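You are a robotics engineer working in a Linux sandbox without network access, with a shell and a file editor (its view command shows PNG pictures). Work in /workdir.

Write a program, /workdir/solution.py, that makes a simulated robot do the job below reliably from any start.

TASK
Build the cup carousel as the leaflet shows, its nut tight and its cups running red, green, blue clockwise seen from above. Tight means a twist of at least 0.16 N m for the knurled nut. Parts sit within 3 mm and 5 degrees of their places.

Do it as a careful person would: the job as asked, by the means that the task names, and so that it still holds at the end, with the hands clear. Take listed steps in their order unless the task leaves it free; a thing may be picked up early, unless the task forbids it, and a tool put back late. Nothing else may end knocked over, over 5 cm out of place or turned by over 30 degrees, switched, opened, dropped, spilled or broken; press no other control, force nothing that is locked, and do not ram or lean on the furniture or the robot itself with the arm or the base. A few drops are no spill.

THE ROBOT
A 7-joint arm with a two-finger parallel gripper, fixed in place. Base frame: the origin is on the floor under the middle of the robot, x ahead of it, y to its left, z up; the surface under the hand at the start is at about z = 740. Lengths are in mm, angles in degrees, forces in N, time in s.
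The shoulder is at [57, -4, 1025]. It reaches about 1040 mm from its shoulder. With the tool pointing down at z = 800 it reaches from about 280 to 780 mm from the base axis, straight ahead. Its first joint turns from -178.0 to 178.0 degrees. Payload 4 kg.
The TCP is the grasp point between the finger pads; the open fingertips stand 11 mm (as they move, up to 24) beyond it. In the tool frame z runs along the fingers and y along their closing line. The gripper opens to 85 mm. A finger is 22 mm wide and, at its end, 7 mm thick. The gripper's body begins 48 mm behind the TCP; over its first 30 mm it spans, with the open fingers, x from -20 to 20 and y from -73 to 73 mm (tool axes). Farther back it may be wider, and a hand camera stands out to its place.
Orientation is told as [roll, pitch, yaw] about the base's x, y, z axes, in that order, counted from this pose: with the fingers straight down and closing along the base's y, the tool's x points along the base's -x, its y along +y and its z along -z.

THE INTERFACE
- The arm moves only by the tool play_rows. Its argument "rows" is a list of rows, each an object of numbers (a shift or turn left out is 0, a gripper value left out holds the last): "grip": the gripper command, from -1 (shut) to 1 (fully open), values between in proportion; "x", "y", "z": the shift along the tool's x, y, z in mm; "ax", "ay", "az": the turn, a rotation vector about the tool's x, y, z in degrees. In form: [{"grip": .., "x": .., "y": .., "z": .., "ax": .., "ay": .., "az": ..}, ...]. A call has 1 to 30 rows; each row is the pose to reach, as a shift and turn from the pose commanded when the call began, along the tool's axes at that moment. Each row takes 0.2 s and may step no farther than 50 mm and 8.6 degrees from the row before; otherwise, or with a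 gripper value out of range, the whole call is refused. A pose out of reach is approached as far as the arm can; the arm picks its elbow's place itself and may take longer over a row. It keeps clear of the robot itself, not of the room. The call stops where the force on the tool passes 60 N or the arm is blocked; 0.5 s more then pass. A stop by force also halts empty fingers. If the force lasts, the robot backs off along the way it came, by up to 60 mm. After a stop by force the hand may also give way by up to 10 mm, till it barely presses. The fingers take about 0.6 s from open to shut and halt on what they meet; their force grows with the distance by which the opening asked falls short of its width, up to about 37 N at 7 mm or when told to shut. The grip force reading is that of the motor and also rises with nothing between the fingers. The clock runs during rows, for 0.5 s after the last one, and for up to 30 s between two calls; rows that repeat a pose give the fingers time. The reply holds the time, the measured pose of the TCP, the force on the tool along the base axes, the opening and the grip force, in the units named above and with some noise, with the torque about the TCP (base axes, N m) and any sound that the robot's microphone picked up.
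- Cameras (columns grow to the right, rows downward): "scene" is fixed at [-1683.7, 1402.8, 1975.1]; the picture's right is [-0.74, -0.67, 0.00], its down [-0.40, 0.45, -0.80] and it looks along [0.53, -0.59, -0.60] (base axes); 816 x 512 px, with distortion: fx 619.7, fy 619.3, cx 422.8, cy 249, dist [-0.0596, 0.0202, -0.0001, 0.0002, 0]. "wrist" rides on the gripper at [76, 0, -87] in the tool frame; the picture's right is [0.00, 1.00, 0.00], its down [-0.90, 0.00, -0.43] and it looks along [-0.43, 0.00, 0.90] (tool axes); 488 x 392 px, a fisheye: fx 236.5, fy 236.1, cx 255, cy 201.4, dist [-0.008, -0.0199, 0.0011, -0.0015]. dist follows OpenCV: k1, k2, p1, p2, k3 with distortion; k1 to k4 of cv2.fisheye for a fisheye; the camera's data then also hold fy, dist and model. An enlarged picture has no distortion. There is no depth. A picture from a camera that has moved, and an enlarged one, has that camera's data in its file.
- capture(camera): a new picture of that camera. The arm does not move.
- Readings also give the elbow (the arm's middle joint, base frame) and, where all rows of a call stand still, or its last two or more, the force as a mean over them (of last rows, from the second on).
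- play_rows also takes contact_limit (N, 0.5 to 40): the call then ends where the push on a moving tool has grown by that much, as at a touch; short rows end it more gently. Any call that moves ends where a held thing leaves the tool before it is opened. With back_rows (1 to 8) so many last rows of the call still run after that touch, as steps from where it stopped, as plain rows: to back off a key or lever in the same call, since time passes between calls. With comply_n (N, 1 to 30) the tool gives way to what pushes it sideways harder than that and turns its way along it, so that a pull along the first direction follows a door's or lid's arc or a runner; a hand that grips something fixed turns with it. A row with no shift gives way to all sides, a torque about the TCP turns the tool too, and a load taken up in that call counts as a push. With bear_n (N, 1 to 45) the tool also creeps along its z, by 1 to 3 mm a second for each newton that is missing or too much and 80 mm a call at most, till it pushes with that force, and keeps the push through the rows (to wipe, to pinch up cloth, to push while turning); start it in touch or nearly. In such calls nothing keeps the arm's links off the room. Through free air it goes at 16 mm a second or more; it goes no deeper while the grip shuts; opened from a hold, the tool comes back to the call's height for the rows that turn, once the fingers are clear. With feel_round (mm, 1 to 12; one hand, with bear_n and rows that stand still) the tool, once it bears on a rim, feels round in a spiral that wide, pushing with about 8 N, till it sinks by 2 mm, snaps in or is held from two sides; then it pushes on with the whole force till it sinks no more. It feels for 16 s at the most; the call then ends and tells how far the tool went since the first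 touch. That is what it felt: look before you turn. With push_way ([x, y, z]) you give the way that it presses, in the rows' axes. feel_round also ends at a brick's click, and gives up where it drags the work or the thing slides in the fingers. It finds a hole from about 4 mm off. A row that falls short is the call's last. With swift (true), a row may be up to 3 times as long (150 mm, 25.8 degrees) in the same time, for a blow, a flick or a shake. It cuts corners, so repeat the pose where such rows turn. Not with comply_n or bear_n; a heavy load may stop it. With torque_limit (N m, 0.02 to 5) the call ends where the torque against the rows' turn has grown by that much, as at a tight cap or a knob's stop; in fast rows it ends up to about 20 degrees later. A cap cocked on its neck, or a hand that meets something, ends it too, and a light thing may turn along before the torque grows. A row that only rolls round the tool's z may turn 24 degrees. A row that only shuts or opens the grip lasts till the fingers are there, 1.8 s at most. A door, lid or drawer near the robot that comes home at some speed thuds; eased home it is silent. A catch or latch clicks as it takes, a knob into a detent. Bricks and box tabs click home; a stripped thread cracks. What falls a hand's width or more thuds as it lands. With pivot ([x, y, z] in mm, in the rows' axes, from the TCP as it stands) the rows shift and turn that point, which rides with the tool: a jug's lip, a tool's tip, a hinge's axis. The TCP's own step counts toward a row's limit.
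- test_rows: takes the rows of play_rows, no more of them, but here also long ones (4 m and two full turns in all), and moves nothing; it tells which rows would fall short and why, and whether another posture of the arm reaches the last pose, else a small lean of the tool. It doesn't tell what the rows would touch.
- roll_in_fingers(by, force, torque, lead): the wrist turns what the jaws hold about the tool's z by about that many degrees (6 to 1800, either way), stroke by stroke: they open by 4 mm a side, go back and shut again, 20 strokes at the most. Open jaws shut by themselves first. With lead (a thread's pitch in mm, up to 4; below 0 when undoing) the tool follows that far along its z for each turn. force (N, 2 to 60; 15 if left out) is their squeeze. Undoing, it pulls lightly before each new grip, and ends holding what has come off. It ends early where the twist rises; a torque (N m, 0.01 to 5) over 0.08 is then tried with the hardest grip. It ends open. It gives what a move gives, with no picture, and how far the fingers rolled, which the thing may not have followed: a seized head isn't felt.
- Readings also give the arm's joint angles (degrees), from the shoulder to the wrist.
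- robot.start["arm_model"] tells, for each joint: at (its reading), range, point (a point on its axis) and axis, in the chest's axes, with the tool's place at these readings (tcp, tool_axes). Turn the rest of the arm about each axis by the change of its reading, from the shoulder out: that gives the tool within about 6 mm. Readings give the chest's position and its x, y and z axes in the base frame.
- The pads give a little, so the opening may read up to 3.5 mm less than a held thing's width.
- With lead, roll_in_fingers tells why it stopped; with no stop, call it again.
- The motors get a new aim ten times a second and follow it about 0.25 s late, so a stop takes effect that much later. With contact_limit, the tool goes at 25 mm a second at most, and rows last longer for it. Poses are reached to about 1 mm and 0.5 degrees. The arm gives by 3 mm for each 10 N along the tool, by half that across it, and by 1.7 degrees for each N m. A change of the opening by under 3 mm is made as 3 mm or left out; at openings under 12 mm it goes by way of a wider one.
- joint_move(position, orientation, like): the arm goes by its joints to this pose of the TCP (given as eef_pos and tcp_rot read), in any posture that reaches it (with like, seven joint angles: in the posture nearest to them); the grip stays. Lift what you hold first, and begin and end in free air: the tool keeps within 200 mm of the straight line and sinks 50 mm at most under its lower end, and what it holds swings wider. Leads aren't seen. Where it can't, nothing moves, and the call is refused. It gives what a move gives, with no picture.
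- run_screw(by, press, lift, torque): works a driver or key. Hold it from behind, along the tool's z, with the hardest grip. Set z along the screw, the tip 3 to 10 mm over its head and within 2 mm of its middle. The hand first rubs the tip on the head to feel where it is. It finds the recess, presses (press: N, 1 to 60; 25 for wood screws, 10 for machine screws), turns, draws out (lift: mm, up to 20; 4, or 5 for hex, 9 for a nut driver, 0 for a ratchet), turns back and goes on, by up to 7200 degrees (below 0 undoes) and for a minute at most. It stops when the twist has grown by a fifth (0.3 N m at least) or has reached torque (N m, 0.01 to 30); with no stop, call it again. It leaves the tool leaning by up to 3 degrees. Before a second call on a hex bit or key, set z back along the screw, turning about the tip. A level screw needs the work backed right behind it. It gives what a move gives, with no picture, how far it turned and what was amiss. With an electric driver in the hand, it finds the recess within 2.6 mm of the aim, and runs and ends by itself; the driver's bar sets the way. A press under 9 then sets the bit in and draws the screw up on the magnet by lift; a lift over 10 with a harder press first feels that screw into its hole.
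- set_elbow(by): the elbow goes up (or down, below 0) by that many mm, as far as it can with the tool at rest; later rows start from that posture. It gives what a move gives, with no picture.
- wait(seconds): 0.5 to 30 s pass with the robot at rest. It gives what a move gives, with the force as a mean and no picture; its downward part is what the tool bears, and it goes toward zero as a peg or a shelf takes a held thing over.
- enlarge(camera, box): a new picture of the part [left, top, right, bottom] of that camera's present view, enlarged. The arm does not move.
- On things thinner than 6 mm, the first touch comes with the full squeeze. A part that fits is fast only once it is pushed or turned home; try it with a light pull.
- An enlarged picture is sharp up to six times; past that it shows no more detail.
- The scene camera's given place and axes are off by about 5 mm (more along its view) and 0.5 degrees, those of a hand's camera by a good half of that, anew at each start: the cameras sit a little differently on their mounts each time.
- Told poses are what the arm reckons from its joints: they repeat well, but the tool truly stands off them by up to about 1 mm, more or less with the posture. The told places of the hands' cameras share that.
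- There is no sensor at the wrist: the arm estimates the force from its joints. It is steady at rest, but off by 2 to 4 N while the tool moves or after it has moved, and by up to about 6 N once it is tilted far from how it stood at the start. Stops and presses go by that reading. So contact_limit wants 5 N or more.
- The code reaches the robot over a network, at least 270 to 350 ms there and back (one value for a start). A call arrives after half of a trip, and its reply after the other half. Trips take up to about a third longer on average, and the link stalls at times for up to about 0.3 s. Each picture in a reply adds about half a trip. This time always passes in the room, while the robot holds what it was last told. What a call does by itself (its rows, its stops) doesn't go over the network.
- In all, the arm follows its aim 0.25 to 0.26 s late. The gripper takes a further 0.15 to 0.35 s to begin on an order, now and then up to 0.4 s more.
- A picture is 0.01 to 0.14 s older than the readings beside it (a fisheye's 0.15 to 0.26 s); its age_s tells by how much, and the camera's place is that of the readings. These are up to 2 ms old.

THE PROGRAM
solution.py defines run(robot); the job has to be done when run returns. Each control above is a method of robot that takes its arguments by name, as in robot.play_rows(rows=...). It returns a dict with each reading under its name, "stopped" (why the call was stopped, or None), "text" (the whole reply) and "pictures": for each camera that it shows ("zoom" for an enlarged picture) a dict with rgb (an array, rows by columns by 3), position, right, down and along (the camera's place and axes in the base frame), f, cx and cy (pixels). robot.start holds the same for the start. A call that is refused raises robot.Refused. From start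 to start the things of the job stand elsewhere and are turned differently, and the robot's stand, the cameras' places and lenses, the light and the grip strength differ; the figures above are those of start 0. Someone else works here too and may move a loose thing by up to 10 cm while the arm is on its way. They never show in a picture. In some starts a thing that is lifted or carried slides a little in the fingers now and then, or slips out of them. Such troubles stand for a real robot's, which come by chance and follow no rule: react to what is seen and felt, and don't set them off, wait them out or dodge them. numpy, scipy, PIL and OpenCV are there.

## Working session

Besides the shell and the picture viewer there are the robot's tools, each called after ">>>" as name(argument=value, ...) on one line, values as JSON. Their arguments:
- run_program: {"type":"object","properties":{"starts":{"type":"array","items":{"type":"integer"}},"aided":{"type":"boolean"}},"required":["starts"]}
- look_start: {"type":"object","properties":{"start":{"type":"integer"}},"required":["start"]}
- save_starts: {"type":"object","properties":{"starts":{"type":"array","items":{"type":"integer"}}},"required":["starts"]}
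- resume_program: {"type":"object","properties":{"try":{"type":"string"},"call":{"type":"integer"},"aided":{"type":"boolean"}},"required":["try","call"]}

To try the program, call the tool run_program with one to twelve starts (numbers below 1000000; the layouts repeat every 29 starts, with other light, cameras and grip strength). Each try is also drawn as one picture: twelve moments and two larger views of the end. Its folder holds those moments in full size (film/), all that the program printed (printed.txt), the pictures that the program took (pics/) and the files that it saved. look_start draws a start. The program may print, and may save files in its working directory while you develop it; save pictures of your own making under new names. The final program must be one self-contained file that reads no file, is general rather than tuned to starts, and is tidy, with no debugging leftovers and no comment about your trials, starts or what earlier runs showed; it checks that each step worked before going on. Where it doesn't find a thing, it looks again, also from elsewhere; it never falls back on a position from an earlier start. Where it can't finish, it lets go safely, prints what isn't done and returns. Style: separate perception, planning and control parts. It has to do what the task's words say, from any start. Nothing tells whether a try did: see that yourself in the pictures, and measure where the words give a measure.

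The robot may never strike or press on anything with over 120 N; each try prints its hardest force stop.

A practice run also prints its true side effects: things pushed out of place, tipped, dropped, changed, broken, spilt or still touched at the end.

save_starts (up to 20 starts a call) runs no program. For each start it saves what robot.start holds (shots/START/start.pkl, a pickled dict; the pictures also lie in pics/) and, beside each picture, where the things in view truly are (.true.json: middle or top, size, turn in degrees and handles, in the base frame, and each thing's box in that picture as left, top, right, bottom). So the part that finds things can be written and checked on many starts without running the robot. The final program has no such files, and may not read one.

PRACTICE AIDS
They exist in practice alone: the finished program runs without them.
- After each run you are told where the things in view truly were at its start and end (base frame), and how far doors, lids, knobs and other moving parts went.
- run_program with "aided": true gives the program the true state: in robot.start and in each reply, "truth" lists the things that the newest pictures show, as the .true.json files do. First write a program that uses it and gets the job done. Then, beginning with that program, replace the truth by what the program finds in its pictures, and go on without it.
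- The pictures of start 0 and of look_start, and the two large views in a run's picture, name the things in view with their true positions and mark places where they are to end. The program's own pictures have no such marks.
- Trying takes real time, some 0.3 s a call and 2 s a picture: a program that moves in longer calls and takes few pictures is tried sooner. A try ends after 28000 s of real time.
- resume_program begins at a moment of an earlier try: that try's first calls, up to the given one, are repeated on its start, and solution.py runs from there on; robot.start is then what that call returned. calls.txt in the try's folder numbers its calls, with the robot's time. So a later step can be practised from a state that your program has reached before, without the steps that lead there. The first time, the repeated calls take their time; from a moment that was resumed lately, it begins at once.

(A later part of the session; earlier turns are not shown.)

```bash
cd /workdir && cat solution.py; cat dev/base.py; cat dev/mont.py; ls runs/005_start0 runs/006_start0 runs/007_start0 runs/009_start10; cat shots/0/pics/000_wrist.true.json | head -c 3000
```

```text
import numpy as np, cv2
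from scipy.spatial.transform import Rotation as Rot
R0=np.diag([-1.,1.,-1.])
def rotm(rpy): return Rot.from_euler('xyz',rpy,degrees=True).as_matrix()@R0
class Arm:
    def __init__(s,robot): s.r=robot; s.last=robot.start
    @property
    def p(s): return np.array(s.last['eef_pos'],float)
    @property
    def R(s): return rotm(s.last['tcp_rot'])
    def call(s,name,**k):
        o=getattr(s.r,name)(**k)
        if 'eef_pos' in o: s.last=o
        return o
    def go(s,p,R=None,grip=None,step=40,**k):
        R=s.R if R is None else R
        while True:
            d=s.R.T@(np.array(p,float)-s.p); w=Rot.from_matrix(s.R.T@R).as_rotvec(degrees=True)
            n=int(max(1,np.ceil(np.linalg.norm(d)/step),np.ceil(np.linalg.norm(w)/8)))
            rows=[]
            for i in range(1,min(n,30)+1):
                a=d*i/n;b=w*i/n
                r=dict(x=a[0],y=a[1],z=a[2],ax=b[0],ay=b[1],az=b[2])
                r={u:float(v) for u,v in r.items()}
                if grip is not None: r['grip']=grip
                rows.append(r)
            o=s.call('play_rows',rows=rows,**k)
            if n<=30 or o['stopped']: return o
def save(name,pic): cv2.imwrite(name+'.png',pic['rgb'][...,::-1])
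import pickle
def proj(pic,P):
    P=np.atleast_2d(P)-pic['position']
    x=P@pic['right'];y=P@pic['down'];z=P@pic['along']
    if pic.get('model')=='fisheye':
        r=np.hypot(x,y)+1e-9;t=np.arctan2(r,z);k=pic['dist']
        td=t*(1+k[0]*t**2+k[1]*t**4+k[2]*t**6+k[3]*t**8)
        return np.c_[pic['cx']+pic['f']*td*x/r,pic['cy']+pic['fy']*td*y/r]
    x=x/z;y=y/z
    if pic.get('model')=='radial':
        k=pic['dist'];r2=x*x+y*y;s=1+k[0]*r2+k[1]*r2*r2+k[4]*r2**3
        x,y=x*s+2*k[2]*x*y+k[3]*(r2+2*x*x),y*s+k[2]*(r2+2*y*y)+2*k[3]*x*y
    return np.c_[pic['cx']+pic['f']*x,pic['cy']+pic.get('fy',pic['f'])*y]
def dump(name,o,cam):
    pickle.dump(dict(o['pictures'][cam],tcp=o.get('eef_pos'),rot=o.get('tcp_rot'),truth=o.get('truth')),open(name+'.pkl','wb')); save(name,o['pictures'][cam])
SH=np.array([60.,0.])
def az(p): return np.degrees(np.arctan2(p[1]-SH[1],p[0]-SH[0]))
def ori(head,tilt=0,spin=0):
    "tool leaning outward along heading; camera on outer side"
    return Rot.from_euler('z',head+180,degrees=True).as_matrix()@Rot.from_euler('y',tilt,degrees=True).as_matrix()@R0@Rot.from_euler('z',spin,degrees=True).as_matrix()
def rpy(R): return Rot.from_matrix(R@R0).as_euler('xyz',degrees=True)
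def settle(a,p,R,grip=None):
    a.go(p,R,grip=grip)
    for _ in range(2):
        o=a.call('wait',seconds=0.5)
        break
    return o
def aim(c,R,dist,back=20):
    return c-R@np.array([-0.43,0,0.9])*dist-R@np.array([76+back,0,-87])
def shot(robot,name,c,r):
    o=robot.capture(camera='wrist'); w=o['pictures']['wrist']
    uv=proj(w,c)[0]; h=r/np.linalg.norm(c-w['position'])*w['f']
    o=robot.enlarge(camera='wrist',box=[max(0,uv[0]-h),max(0,uv[1]-h),min(488,uv[0]+h),min(392,uv[1]+h)]); dump(name,o,'zoom')
def run(robot):
    a=Arm(robot)
    def spot(h): return np.array([60+390*np.cos(np.radians(h)),390*np.sin(np.radians(h)),1100.])
    a.go([*a.p[:2],1100])
    for k,h in enumerate((65,35,5,-25)):
        R=ori(h,30)
        if k==0: o=a.call('joint_move',position=list(spot(h)),orientation=list(rpy(R)),like=[h,-10,0,110,0,50,0])
        else: o=a.go(spot(h),R,step=30)
        o=a.call('wait',seconds=.5)
        print(h,o['eef_pos'],o['joint angles'],o['stopped'])
        dump('s%d'%k,robot.capture(camera='wrist'),'wrist')
        dump('e%d'%k,robot.enlarge(camera='wrist',box=[135,15,375,255]),'zoom')
import numpy as np, cv2
from scipy.spatial.transform import Rotation as Rot
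R0=np.diag([-1.,1.,-1.])
def rotm(rpy): return Rot.from_euler('xyz',rpy,degrees=True).as_matrix()@R0
class Arm:
    def __init__(s,robot): s.r=robot; s.last=robot.start
    @property
    def p(s): return np.array(s.last['eef_pos'],float)
    @property
    def R(s): return rotm(s.last['tcp_rot'])
    def call(s,name,**k):
        o=getattr(s.r,name)(**k)
        if 'eef_pos' in o: s.last=o
        return o
    def go(s,p,R=None,grip=None,step=40,**k):
        R=s.R if R is None else R
        while True:
            d=s.R.T@(np.array(p,float)-s.p); w=Rot.from_matrix(s.R.T@R).as_rotvec(degrees=True)
            n=int(max(1,np.ceil(np.linalg.norm(d)/step),np.ceil(np.linalg.norm(w)/8)))
            rows=[]
            for i in range(1,min(n,30)+1):
                a=d*i/n;b=w*i/n
                r=dict(x=a[0],y=a[1],z=a[2],ax=b[0],ay=b[1],az=b[2])
                r={u:float(v) for u,v in r.items()}
                if grip is not None: r['grip']=grip
                rows.append(r)
            o=s.call('play_rows',rows=rows,**k)
            if n<=30 or o['stopped']: return o
def save(name,pic): cv2.imwrite(name+'.png',pic['rgb'][...,::-1])
import pickle
def proj(pic,P):
    P=np.atleast_2d(P)-pic['position']
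    x=P@pic['right'];y=P@pic['down'];z=P@pic['along']
    if pic.get('model')=='fisheye':
        r=np.hypot(x,y)+1e-9;t=np.arctan2(r,z);k=pic['dist']
        td=t*(1+k[0]*t**2+k[1]*t**4+k[2]*t**6+k[3]*t**8)
        return np.c_[pic['cx']+pic['f']*td*x/r,pic['cy']+pic['fy']*td*y/r]
    x=x/z;y=y/z
    if pic.get('model')=='radial':
        k=pic['dist'];r2=x*x+y*y;s=1+k[0]*r2+k[1]*r2*r2+k[4]*r2**3
        x,y=x*s+2*k[2]*x*y+k[3]*(r2+2*x*x),y*s+k[2]*(r2+2*y*y)+2*k[3]*x*y
    return np.c_[pic['cx']+pic['f']*x,pic['cy']+pic.get('fy',pic['f'])*y]
def dump(name,o,cam):
    pickle.dump(dict(o['pictures'][cam],tcp=o.get('eef_pos'),rot=o.get('tcp_rot'),truth=o.get('truth')),open(name+'.pkl','wb')); save(name,o['pictures'][cam])
SH=np.array([60.,0.])
def az(p): return np.degrees(np.arctan2(p[1]-SH[1],p[0]-SH[0]))
def ori(head,tilt=0,spin=0):
    "tool leaning outward along heading; camera on outer side"
    return Rot.from_euler('z',head+180,degrees=True).as_matrix()@Rot.from_euler('y',tilt,degrees=True).as_matrix()@R0@Rot.from_euler('z',spin,degrees=True).as_matrix()
def rpy(R): return Rot.from_matrix(R@R0).as_euler('xyz',degrees=True)
def settle(a,p,R,grip=None):
    a.go(p,R,grip=grip)
    for _ in range(2):
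        o=a.call('wait',seconds=0.5)
        break
    return o
def aim(c,R,dist,back=20):
    return c-R@np.array([-0.43,0,0.9])*dist-R@np.array([76+back,0,-87])
def shot(robot,name,c,r):
    o=robot.capture(camera='wrist'); w=o['pictures']['wrist']
    uv=proj(w,c)[0]; h=r/np.linalg.norm(c-w['position'])*w['f']
    o=robot.enlarge(camera='wrist',box=[max(0,uv[0]-h),max(0,uv[1]-h),min(488,uv[0]+h),min(392,uv[1]+h)]); dump(name,o,'zoom')
import sys,cv2,numpy as np
out,cols,size=sys.argv[1],int(sys.argv[2]),int(sys.argv[3])
a=[]
for f in sys.argv[4:]:
    im=cv2.imread(f); s=size/max(im.shape[:2]); im=cv2.resize(im,None,fx=s,fy=s,interpolation=cv2.INTER_AREA if s<1 else cv2.INTER_CUBIC)
    c=np.zeros((size,size,3),np.uint8); c[:min(size,im.shape[0]),:min(size,im.shape[1])]=im[:size,:size]
    cv2.putText(c,'/'.join(f.split('/')[-2:])[-34:-4],(3,14),0,0.45,(0,255,255),1); a.append(c)
while len(a)%cols: a.append(a[0]*0)
cv2.imwrite(out,np.vstack([np.hstack(a[i:i+cols]) for i in range(0,len(a),cols)]))
runs/005_start0:
base0.pkl
base0.png
base0_w.pkl
base0_w.png
base1.pkl
base1.png
base1_w.pkl
base1_w.png
cage0.pkl
cage0.png
cage0_w.pkl
cage0_w.png
cage1.pkl
cage1.png
cage1_w.pkl
cage1_w.png
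calls.txt
cup0.pkl
cup0.png
cup0_w.pkl
cup0_w.png
cup1.pkl
cup1.png
cup1_w.pkl
cup1_w.png
film
film.png
over.pkl
over.png
over_w.pkl
over_w.png
pics
printed.txt
solution.py
stud0.pkl
stud0.png
stud0_w.pkl
stud0_w.png
stud1.pkl
stud1.png
stud1_w.pkl
stud1_w.png
turntable0.pkl
turntable0.png
turntable0_w.pkl
turntable0_w.png
turntable1.pkl
turntable1.png
turntable1_w.pkl
turntable1_w.png

runs/006_start0:
ball0.pkl
ball0.png
ball1.pkl
ball1.png
ball2.pkl
ball2.png
base0.pkl
base0.png
base1.pkl
base1.png
base2.pkl
base2.png
base3.pkl
base3.png
cage0.pkl
cage0.png
cage1.pkl
cage1.png
cage3.pkl
cage3.png
cagehub0.pkl
cagehub0.png
cagehub1.pkl
cagehub1.png
cagehub3.pkl
cagehub3.png
cal0.pkl
cal0.png
cal1.pkl
cal1.png
cal2.pkl
cal2.png
cal3.pkl
cal3.png
cal4.pkl
cal4.png
cal5.pkl
cal5.png
cal6.pkl
cal6.png
cal7.pkl
cal7.png
cal8.pkl
cal8.png
cal9.pkl
cal9.png
calls.txt
cup0.pkl
cup0.png
cup1.pkl
cup1.png
cup2.pkl
cup2.png
film
film.png
nut0.pkl
nut0.png
nut1.pkl
nut1.png
nut2.pkl
nut2.png
pics
printed.txt
solution.py
stud0.pkl
stud0.png
stud1.pkl
stud1.png
stud2.pkl
stud2.png
stud3.pkl
stud3.png
turntable0.pkl
turntable0.png
turntable1.pkl
turntable1.png
turntable3.pkl
turntable3.png
turntablehub0.pkl
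turntablehub0.png
turntablehub1.pkl
turntablehub1.png
turntablehub3.pkl
turntablehub3.png

runs/007_start0:
calls.txt
film
film.png
pics
printed.txt
solution.py

runs/009_start10:
calls.txt
e0.pkl
e0.png
e1.pkl
e1.png
e2.pkl
e2.png
e3.pkl
e3.png
film
film.png
pics
printed.txt
s0.pkl
s0.png
s1.pkl
s1.png
s2.pkl
s2.png
s3.pkl
s3.png
solution.py
truth.json
{"time_s": 0.0, "things": [{"name": "carousel base", "centre": [577.0, 318.0, 775.0], "size": [143.0, 144.0, 70.0], "yaw": -132.0, "tilt": 0, "foot_top_z": [740.0, 810.0], "box": [383, 133, 448, 215]}, {"name": "ball cage", "centre": [453.0, 550.0, 748.0], "size": [118.0, 118.0, 16.0], "yaw": -44.0, "tilt": 0, "foot_top_z": [740.0, 755.0], "box": [466, 95, 504, 162]}, {"name": "bearing ball", "centre": [301.0, 420.0, 761.0], "size": [20.0, 20.0, 20.0], "yaw": -49.0, "tilt": 0, "foot_top_z": [751.0, 771.0], "box": [456, 41, 473, 62]}, {"name": "bearing ball", "centre": [329.0, 388.0, 761.0], "size": [20.0, 20.0, 20.0], "yaw": -49.0, "tilt": 0, "foot_top_z": [751.0, 771.0], "box": [449, 49, 465, 68]}, {"name": "bearing ball", "centre": [356.0, 357.0, 761.0], "size": [20.0, 20.0, 20.0], "yaw": -49.0, "tilt": 0, "foot_top_z": [751.0, 771.0], "box": [440, 57, 456, 75]}, {"name": "bearing ball", "centre": [332.0, 447.0, 761.0], "size": [20.0, 20.0, 20.0], "yaw": -49.0, "tilt": 0, "foot_top_z": [751.0, 771.0], "box": [466, 60, 480, 79]}, {"name": "bearing ball", "centre": [360.0, 416.0, 761.0], "size": [20.0, 20.0, 20.0], "yaw": -49.0, "tilt": 0, "foot_top_z": [751.0, 771.0], "box": [459, 68, 473, 86]}, {"name": "bearing ball", "centre": [388.0, 384.0, 761.0], "size": [20.0, 20.0, 20.0], "yaw": -49.0, "tilt": 0, "foot_top_z": [751.0, 771.0], "box": [450, 77, 464, 94]}, {"name": "turntable", "centre": [729.0, 197.0, 752.0], "size":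 [168.0, 168.0, 24.0], "yaw": -48.0, "tilt": 0, "foot_top_z": [740.0, 764.0], "box": [305, 209, 389, 284]}, {"name": "sorting cup", "centre": [477.0, 140.0, 762.0], "size": [40.0, 40.0, 45.0], "yaw": 80.0, "tilt": 0, "foot_top_z": [740.0, 785.0], "box": [323, 95, 363, 128]}, {"name": "sorting cup", "centre": [566.0, 88.0, 762.0], "size": [40.0, 40.0, 45.0], "yaw": 165.0, "tilt": 0, "foot_top_z": [740.0, 785.0], "box": [288, 151, 321, 187]}, {"name": "sorting cup", "centre": [430.0, 258.0, 762.0], "size": [40.0, 40.0, 45.0], "yaw": -156.0, "tilt": 0, "foot_top_z": [740.0, 785.0], "box": [389, 72, 430, 110]}, {"name": "knurled nut", "centre": [299.0, 316.0, 748.0], "size": [30.0, 29.0, 16.0], "yaw": 38.0, "tilt": 0, "foot_top_z": [740.0, 756.0], "box": [412, 16, 441, 47]}]}
```

View /workdir/start0/pics/000_wrist.png

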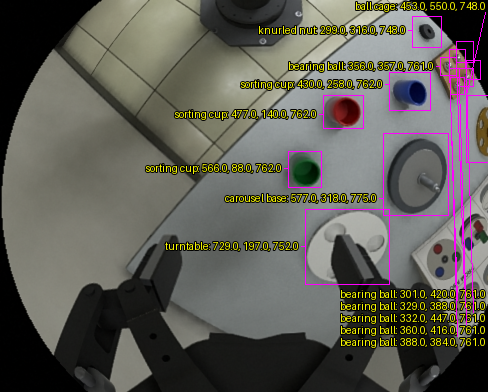

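View /workdir/start0/pics/000_scene.png

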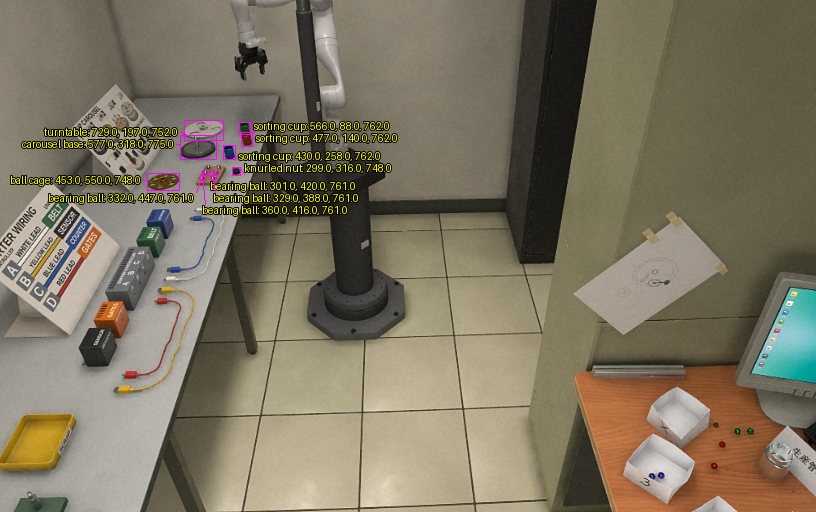

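```bash
cd /workdir && python3 dev/mont.py /tmp/m.png 4 380 runs/006_start0/{base0,cage0,turntable0,nut0,ball0,ball1,stud0,cup0,cal0,cal3,cal6,cal9}.png; cat runs/007_start0/solution.py | sed -n '55,140p'; cat runs/007_start0/printed.txt | head -50
```

```text
        break
    return o
def aim(c,R,dist,back=20):
    return c-R@np.array([-0.43,0,0.9])*dist-R@np.array([76+back,0,-87])
def shot(robot,name,c,r):
    o=robot.capture(camera='wrist'); w=o['pictures']['wrist']
    uv=proj(w,c)[0]; h=r/np.linalg.norm(c-w['position'])*w['f']
    o=robot.enlarge(camera='wrist',box=[max(0,uv[0]-h),max(0,uv[1]-h),min(488,uv[0]+h),min(392,uv[1]+h)]); dump(name,o,'zoom')
def show(t,o): print(t,o['clock'],o['eef_pos'],o['tcp_rot'],'F',o['contact_force'],'T',o['ft_torque'],o['finger_gap'],o['finger_force'],o['stopped'])
def run(robot):
    a=Arm(robot)
    T={}
    for t in robot.start['truth']: T.setdefault(t['name'],[]).append(np.array(t['centre']))
    p=np.array([480,300,1080.])
    o=a.call('joint_move',position=list(p),orientation=list(rpy(ori(az(p),0))),like=[az(p),15,0,90,0,50,0])
    q=np.array([470,400,800.]);R=ori(az(q))
    show('go',a.go(q,R))
    show('wait',a.call('wait',seconds=.5))
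    show('wait',a.call('wait',seconds=2))
    for i in range(4): show('fix',a.go(q,R))
    for d in (0.2,0.2,0.2,0.2,0.2,-0.2,-0.2,-.2,-.2,-.2,-.2): show('x%g'%d,a.call('play_rows',rows=[dict(x=d)]))
    for g in (1,0.3,-0.2,-0.4,-1):
        show('g%g'%g,a.call('play_rows',rows=[dict(grip=g)]))
        a.go([470,400,772],R)
        o=a.go([470,400,745],R,step=1,contact_limit=6);show('touch',o); print(o['text'].split('\n')[-3:],list(o))
        show('wait',a.call('wait',seconds=.5))
        show('still',a.call('play_rows',rows=[dict(z=0)]*2))
        show('up',a.go([470,400,780],R))
    a.go([470,400,880],R,grip=0)
    c=T['carousel base'][0]
    a.go([c[0],c[1],880],R); show('at',a.go([c[0],c[1],800],R,step=15))
    show('shut',a.call('play_rows',rows=[dict(grip=-1)]))
    show('wait',a.call('wait',seconds=.5))
    show('lift',a.go([c[0],c[1],812],R,step=1,contact_limit=30))
    show('wait',a.call('wait',seconds=.5))
    show('move',a.go([c[0]-20,c[1]-10,812],R,step=2,contact_limit=20))
    show('down',a.go([c[0]-20,c[1]-10,800],R,step=1))
    show('open',a.call('play_rows',rows=[dict(grip=0)]))
    a.go(a.p+[0,0,100]); robot.capture(camera='wrist')
go 10.6 [470.9, 400.0, 800.5] [0.1, 0.3, -135.9] F [0.6, 1.7, 0.3] T [-0.31, 0.28, 0.16] 85.3 0.0 None
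wait 11.9 [470.7, 399.7, 800.5] [0.0, 0.4, -136.0] F [0.3, 1.2, -0.9] T [-0.19, 0.23, 0.12] 85.3 0.0 None
wait 14.8 [470.6, 399.7, 800.4] [0.0, 0.4, -136.0] F [0.3, 1.2, -0.8] T [-0.2, 0.24, 0.12] 85.3 0.0 None
fix 15.9 [469.8, 400.9, 799.1] [0.0, -0.2, -135.5] F [1.0, 0.9, 0.5] T [-0.17, 0.36, 0.17] 85.3 0.1 None
fix 17.0 [470.2, 398.9, 801.0] [0.0, -0.1, -136.0] F [-0.5, 0.4, -0.3] T [-0.12, 0.09, 0.06] 85.3 0.1 None
fix 18.1 [470.1, 400.8, 800.0] [0.0, -0.1, -135.4] F [-0.3, 0.8, 0.7] T [-0.11, 0.09, 0.11] 85.3 0.0 None
fix 19.2 [469.6, 400.0, 799.7] [0.0, -0.1, -135.9] F [-0.4, 1.4, -2.6] T [-0.17, 0.09, 0.04] 85.3 0.0 None
x0.2 20.3 [469.7, 400.0, 799.7] [0.0, -0.1, -135.9] F [-0.3, 1.5, -2.5] T [-0.18, 0.11, 0.03] 85.3 0.1 None
x0.2 21.3 [469.7, 400.0, 799.7] [0.0, -0.1, -135.9] F [-0.4, 1.2, -2.5] T [-0.14, 0.09, 0.03] 85.3 0.0 None
x0.2 22.4 [470.4, 400.8, 799.7] [0.0, -0.1, -135.9] F [-0.3, 0.9, -2.1] T [-0.13, 0.06, -0.01] 85.3 0.0 None
x0.2 23.5 [470.3, 400.8, 799.7] [0.0, -0.1, -135.9] F [-0.2, 0.9, -2.0] T [-0.12, 0.08, -0.01] 85.3 0.1 None
x0.2 24.5 [470.3, 400.8, 799.7] [0.0, -0.1, -135.9] F [-0.3, 1.0, -2.1] T [-0.13, 0.07, 0.0] 85.3 0.0 None
x-0.2 25.8 [470.3, 400.8, 799.7] [0.0, -0.1, -135.9] F [-0.4, 1.0, -2.0] T [-0.13, 0.06, -0.01] 85.3 0.1 None
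x-0.2 26.8 [470.3, 400.8, 799.7] [0.0, -0.1, -135.9] F [-0.2, 1.0, -2.2] T [-0.13, 0.08, 0.0] 85.3 0.0 None
x-0.2 27.9 [470.3, 400.8, 799.7] [0.0, -0.1, -135.9] F [-0.3, 1.0, -2.2] T [-0.14, 0.07, -0.01] 85.3 0.1 None
x-0.2 28.9 [469.4, 400.1, 799.8] [0.0, -0.1, -135.9] F [0.5, 0.4, 0.4] T [-0.04, 0.24, 0.01] 85.3 0.0 None
x-0.2 30.1 [469.5, 400.1, 799.9] [0.0, -0.1, -135.9] F [0.5, 0.1, 0.2] T [0.0, 0.25, 0.01] 85.3 0.1 None
x-0.2 31.2 [469.5, 400.1, 799.9] [0.0, -0.1, -135.9] F [0.4, -0.1, 0.3] T [0.02, 0.24, 0.01] 85.3 0.0 None
g1 32.2 [469.5, 400.1, 799.9] [0.0, -0.1, -135.9] F [0.6, 0.1, 0.3] T [0.0, 0.26, 0.01] 85.3 0.1 None
touch 39.5 [470.3, 400.4, 750.7] [0.0, 0.0, -136.0] F [0.7, 1.0, -0.2] T [-0.12, 0.29, 0.07] 85.3 0.6 stopped in row 26: the force on the tool changed by as much as was asked; the commanded pose now lies on the row's line, as far along as the tool got
['chest position: [-0.1, 0.1, 1024.8]', 'chest axes: [[1.0, 0.0, 0.0], [0.0, 1.0, 0.0], [0.0, 0.0, 1.0]]', "stopped in row 26: the force on the tool changed by as much as was asked; the commanded pose now lies on the row's line, as far along as the tool got"] ['stopped', 'text', 'clock', 'eef_pos', 'tcp_rot', 'contact_force', 'ft_torque', 'finger_gap', 'finger_force', 'joint angles', 'elbow', "joints allow a turn about the tool's z of", 'chest position', 'chest axes', 'stopped in row 26', 'truth', 'pictures']
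wait 40.9 [470.3, 400.5, 750.8] [0.0, 0.1, -135.9] F [0.7, 1.1, -0.7] T [-0.12, 0.28, 0.06] 85.3 0.3 None
still 42.2 [470.3, 400.5, 750.8] [0.0, 0.1, -135.9] F [0.9, 1.3, -0.5] T [-0.15, 0.3, 0.07] 85.3 0.6 None
up 43.3 [470.0, 399.3, 780.0] [0.0, 0.1, -136.0] F [0.4, 0.8, -2.2] T [-0.19, 0.15, -0.09] 85.3 0.2 None
g0.3 44.8 [470.1, 399.6, 779.9] [0.0, 0.1, -135.9] F [0.0, 0.3, -0.7] T [-0.09, 0.05, -0.12] 55.1 0.1 None
touch 50.1 [470.1, 399.6, 759.9] [0.0, 0.1, -135.4] F [0.0, 0.2, 1.2] T [0.01, 0.26, 0.07] 55.1 0.1 stopped in row 17: the force on the tool changed by as much as was asked; the commanded pose now lies on the row's line, as far along as the tool got
['chest position: [-0.1, 0.1, 1024.8]', 'chest axes: [[1.0, 0.0, 0.0], [0.0, 1.0, 0.0], [0.0, 0.0, 1.0]]', "stopped in row 17: the force on the tool changed by as much as was asked; the commanded pose now lies on the row's line, as far along as the tool got"] ['stopped', 'text', 'clock', 'eef_pos', 'tcp_rot', 'contact_force', 'ft_torque', 'finger_gap', 'finger_force', 'joint angles', 'elbow', "joints allow a turn about the tool's z of", 'chest position', 'chest axes', 'stopped in row 17', 'truth', 'pictures']
wait 51.5 [470.3, 399.8, 759.9] [0.0, 0.1, -135.4] F [0.4, 0.5, 0.5] T [0.0, 0.29, 0.08] 55.1 0.0 None
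still 52.7 [470.3, 399.8, 759.9] [0.0, 0.1, -135.4] F [0.1, 0.6, 0.6] T [0.0, 0.23, 0.07] 55.1 0.2 None
up 53.8 [469.7, 400.3, 780.1] [0.0, 0.0, -136.0] F [1.2, 1.3, -1.6] T [0.02, 0.19, 0.09] 55.1 0.0 None
g-0.2 55.5 [469.6, 400.5, 779.7] [0.0, -0.1, -136.0] F [0.3, 1.1, -0.6] T [0.03, 0.06, 0.07] 34.0 0.1 None
touch 60.4 [470.5, 399.9, 763.0] [0.0, -0.1, -135.5] F [0.5, 0.0, 0.1] T [-0.04, 0.07, -0.12] 34.3 0.0 stopped in row 14: the force on the tool changed by as much as was asked; the commanded pose now lies on the row's line, as far along as the tool got
['chest position: [-0.1, 0.1, 1024.8]', 'chest axes: [[1.0, 0.0, 0.0], [0.0, 1.0, 0.0], [0.0, 0.0, 1.0]]', "stopped in row 14: the force on the tool changed by as much as was asked; the commanded pose now lies on the row's line, as far along as the tool got"] ['stopped', 'text', 'clock', 'eef_pos', 'tcp_rot', 'contact_force', 'ft_torque', 'finger_gap', 'finger_force', 'joint angles', 'elbow', "joints allow a turn about the tool's z of", 'chest position', 'chest axes', 'stopped in row 14', 'truth', 'pictures']
wait 61.7 [470.6, 400.0, 763.0] [0.0, -0.1, -135.5] F [0.9, 0.2, -0.1] T [-0.05, 0.1, -0.12] 34.3 0.0 None
still 63.0 [470.6, 400.0, 763.0] [0.0, -0.1, -135.5] F [0.9, 0.1, -0.4] T [-0.05, 0.11, -0.12] 34.3 0.1 None
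up 64.0 [469.8, 399.2, 779.8] [0.0, 0.1, -136.0] F [-0.4, 1.0, -0.9] T [-0.26, -0.07, -0.1] 34.0 0.0 None
g-0.4 65.6 [470.0, 399.7, 779.6] [0.0, 0.2, -136.0] F [1.2, 1.4, 0.2] T [-0.22, 0.15, -0.05] 25.2 0.0 None
touch 70.2 [469.8, 400.4, 764.1] [0.0, -0.3, -135.5] F [0.0, 0.6, 1.2] T [-0.1, 0.15, -0.15] 25.2 0.0 stopped in row 13: the force on the tool changed by as much as was asked; the commanded pose now lies on the row's line, as far along as the tool got
['chest position: [-0.1, 0.1, 1024.8]', 'chest axes: [[1.0, 0.0, 0.0], [0.0, 1.0, 0.0], [0.0, 0.0, 1.0]]', "stopped in row 13: the force on the tool changed by as much as was asked; the commanded pose now lies on the row's line, as far along as the tool got"] ['stopped', 'text', 'clock', 'eef_pos', 'tcp_rot', 'contact_force', 'ft_torque', 'finger_gap', 'finger_force', 'joint angles', 'elbow', "joints allow a turn about the tool's z of", 'chest position', 'chest axes', 'stopped in row 13', 'truth', 'pictures']
wait 71.5 [469.9, 400.4, 764.0] [0.0, -0.3, -135.5] F [0.4, 0.8, 1.0] T [-0.11, 0.19, -0.14] 25.2 0.1 None
still 72.8 [469.9, 400.4, 764.0] [0.0, -0.3, -135.5] F [0.4, 0.8, 0.9] T [-0.11, 0.19, -0.14] 25.2 0.0 None
up 74.0 [469.1, 399.6, 779.7] [0.0, 0.2, -136.0] F [1.4, -1.1, -1.0] T [0.14, 0.31, -0.2] 25.2 0.1 None
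g-1 75.5 [469.3, 399.7, 779.6] [0.0, 0.2, -136.0] F [1.3, -1.3, -0.9] T [0.16, 0.31, -0.21] 0.0 27.7 None
touch 80.0 [470.1, 399.8, 763.9] [0.0, -0.3, -135.5] F [-0.9, 1.1, -0.9] T [-0.27, -0.1, -0.12] 0.0 27.2 stopped in row 13: the force on the tool changed by as much as was asked; the commanded pose now lies on the row's line, as far along as the tool got
['chest position: [-0.1, 0.1, 1024.8]', 'chest axes: [[1.0, 0.0, 0.0], [0.0, 1.0, 0.0], [0.0, 0.0, 1.0]]', "stopped in row 13: the force on the tool changed by as much as was asked; the commanded pose now lies on the row's line, as far along as the tool got"] ['stopped', 'text', 'clock', 'eef_pos', 'tcp_rot', 'contact_force', 'ft_torque', 'finger_gap', 'finger_force', 'joint angles', 'elbow', "joints allow a turn about the tool's z of", 'chest position', 'chest axes', 'stopped in row 13', 'truth', 'pictures']
wait 81.4 [470.1, 399.9, 763.9] [0.0, -0.3, -135.5] F [-0.9, 1.3, -0.8] T [-0.29, -0.1, -0.12] 0.0 27.9 None
still 82.7 [470.1, 399.9, 763.9] [0.0, -0.3, -135.5] F [-0.8, 1.3, -0.9] T [-0.3, -0.08, -0.12] 0.0 27.5 None
up 83.7 [470.0, 399.9, 779.3] [0.0, 0.3, -136.0] F [-0.5, 0.7, -0.8] T [-0.13, 0.12, -0.22] 0.0 28.2 None
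at 89.1 [577.9, 317.4, 800.4] [0.4, 0.1, -135.9] F [1.5, 0.9, 0.3] T [-0.23, 0.31, -0.1] 42.8 0.0 None
shut 90.6 [577.6, 318.6, 800.4] [0.3, 0.1, -135.8] F [-1.1, 2.3, -0.8] T [-0.12, 0.23, -0.18] 16.0 36.3 None
```

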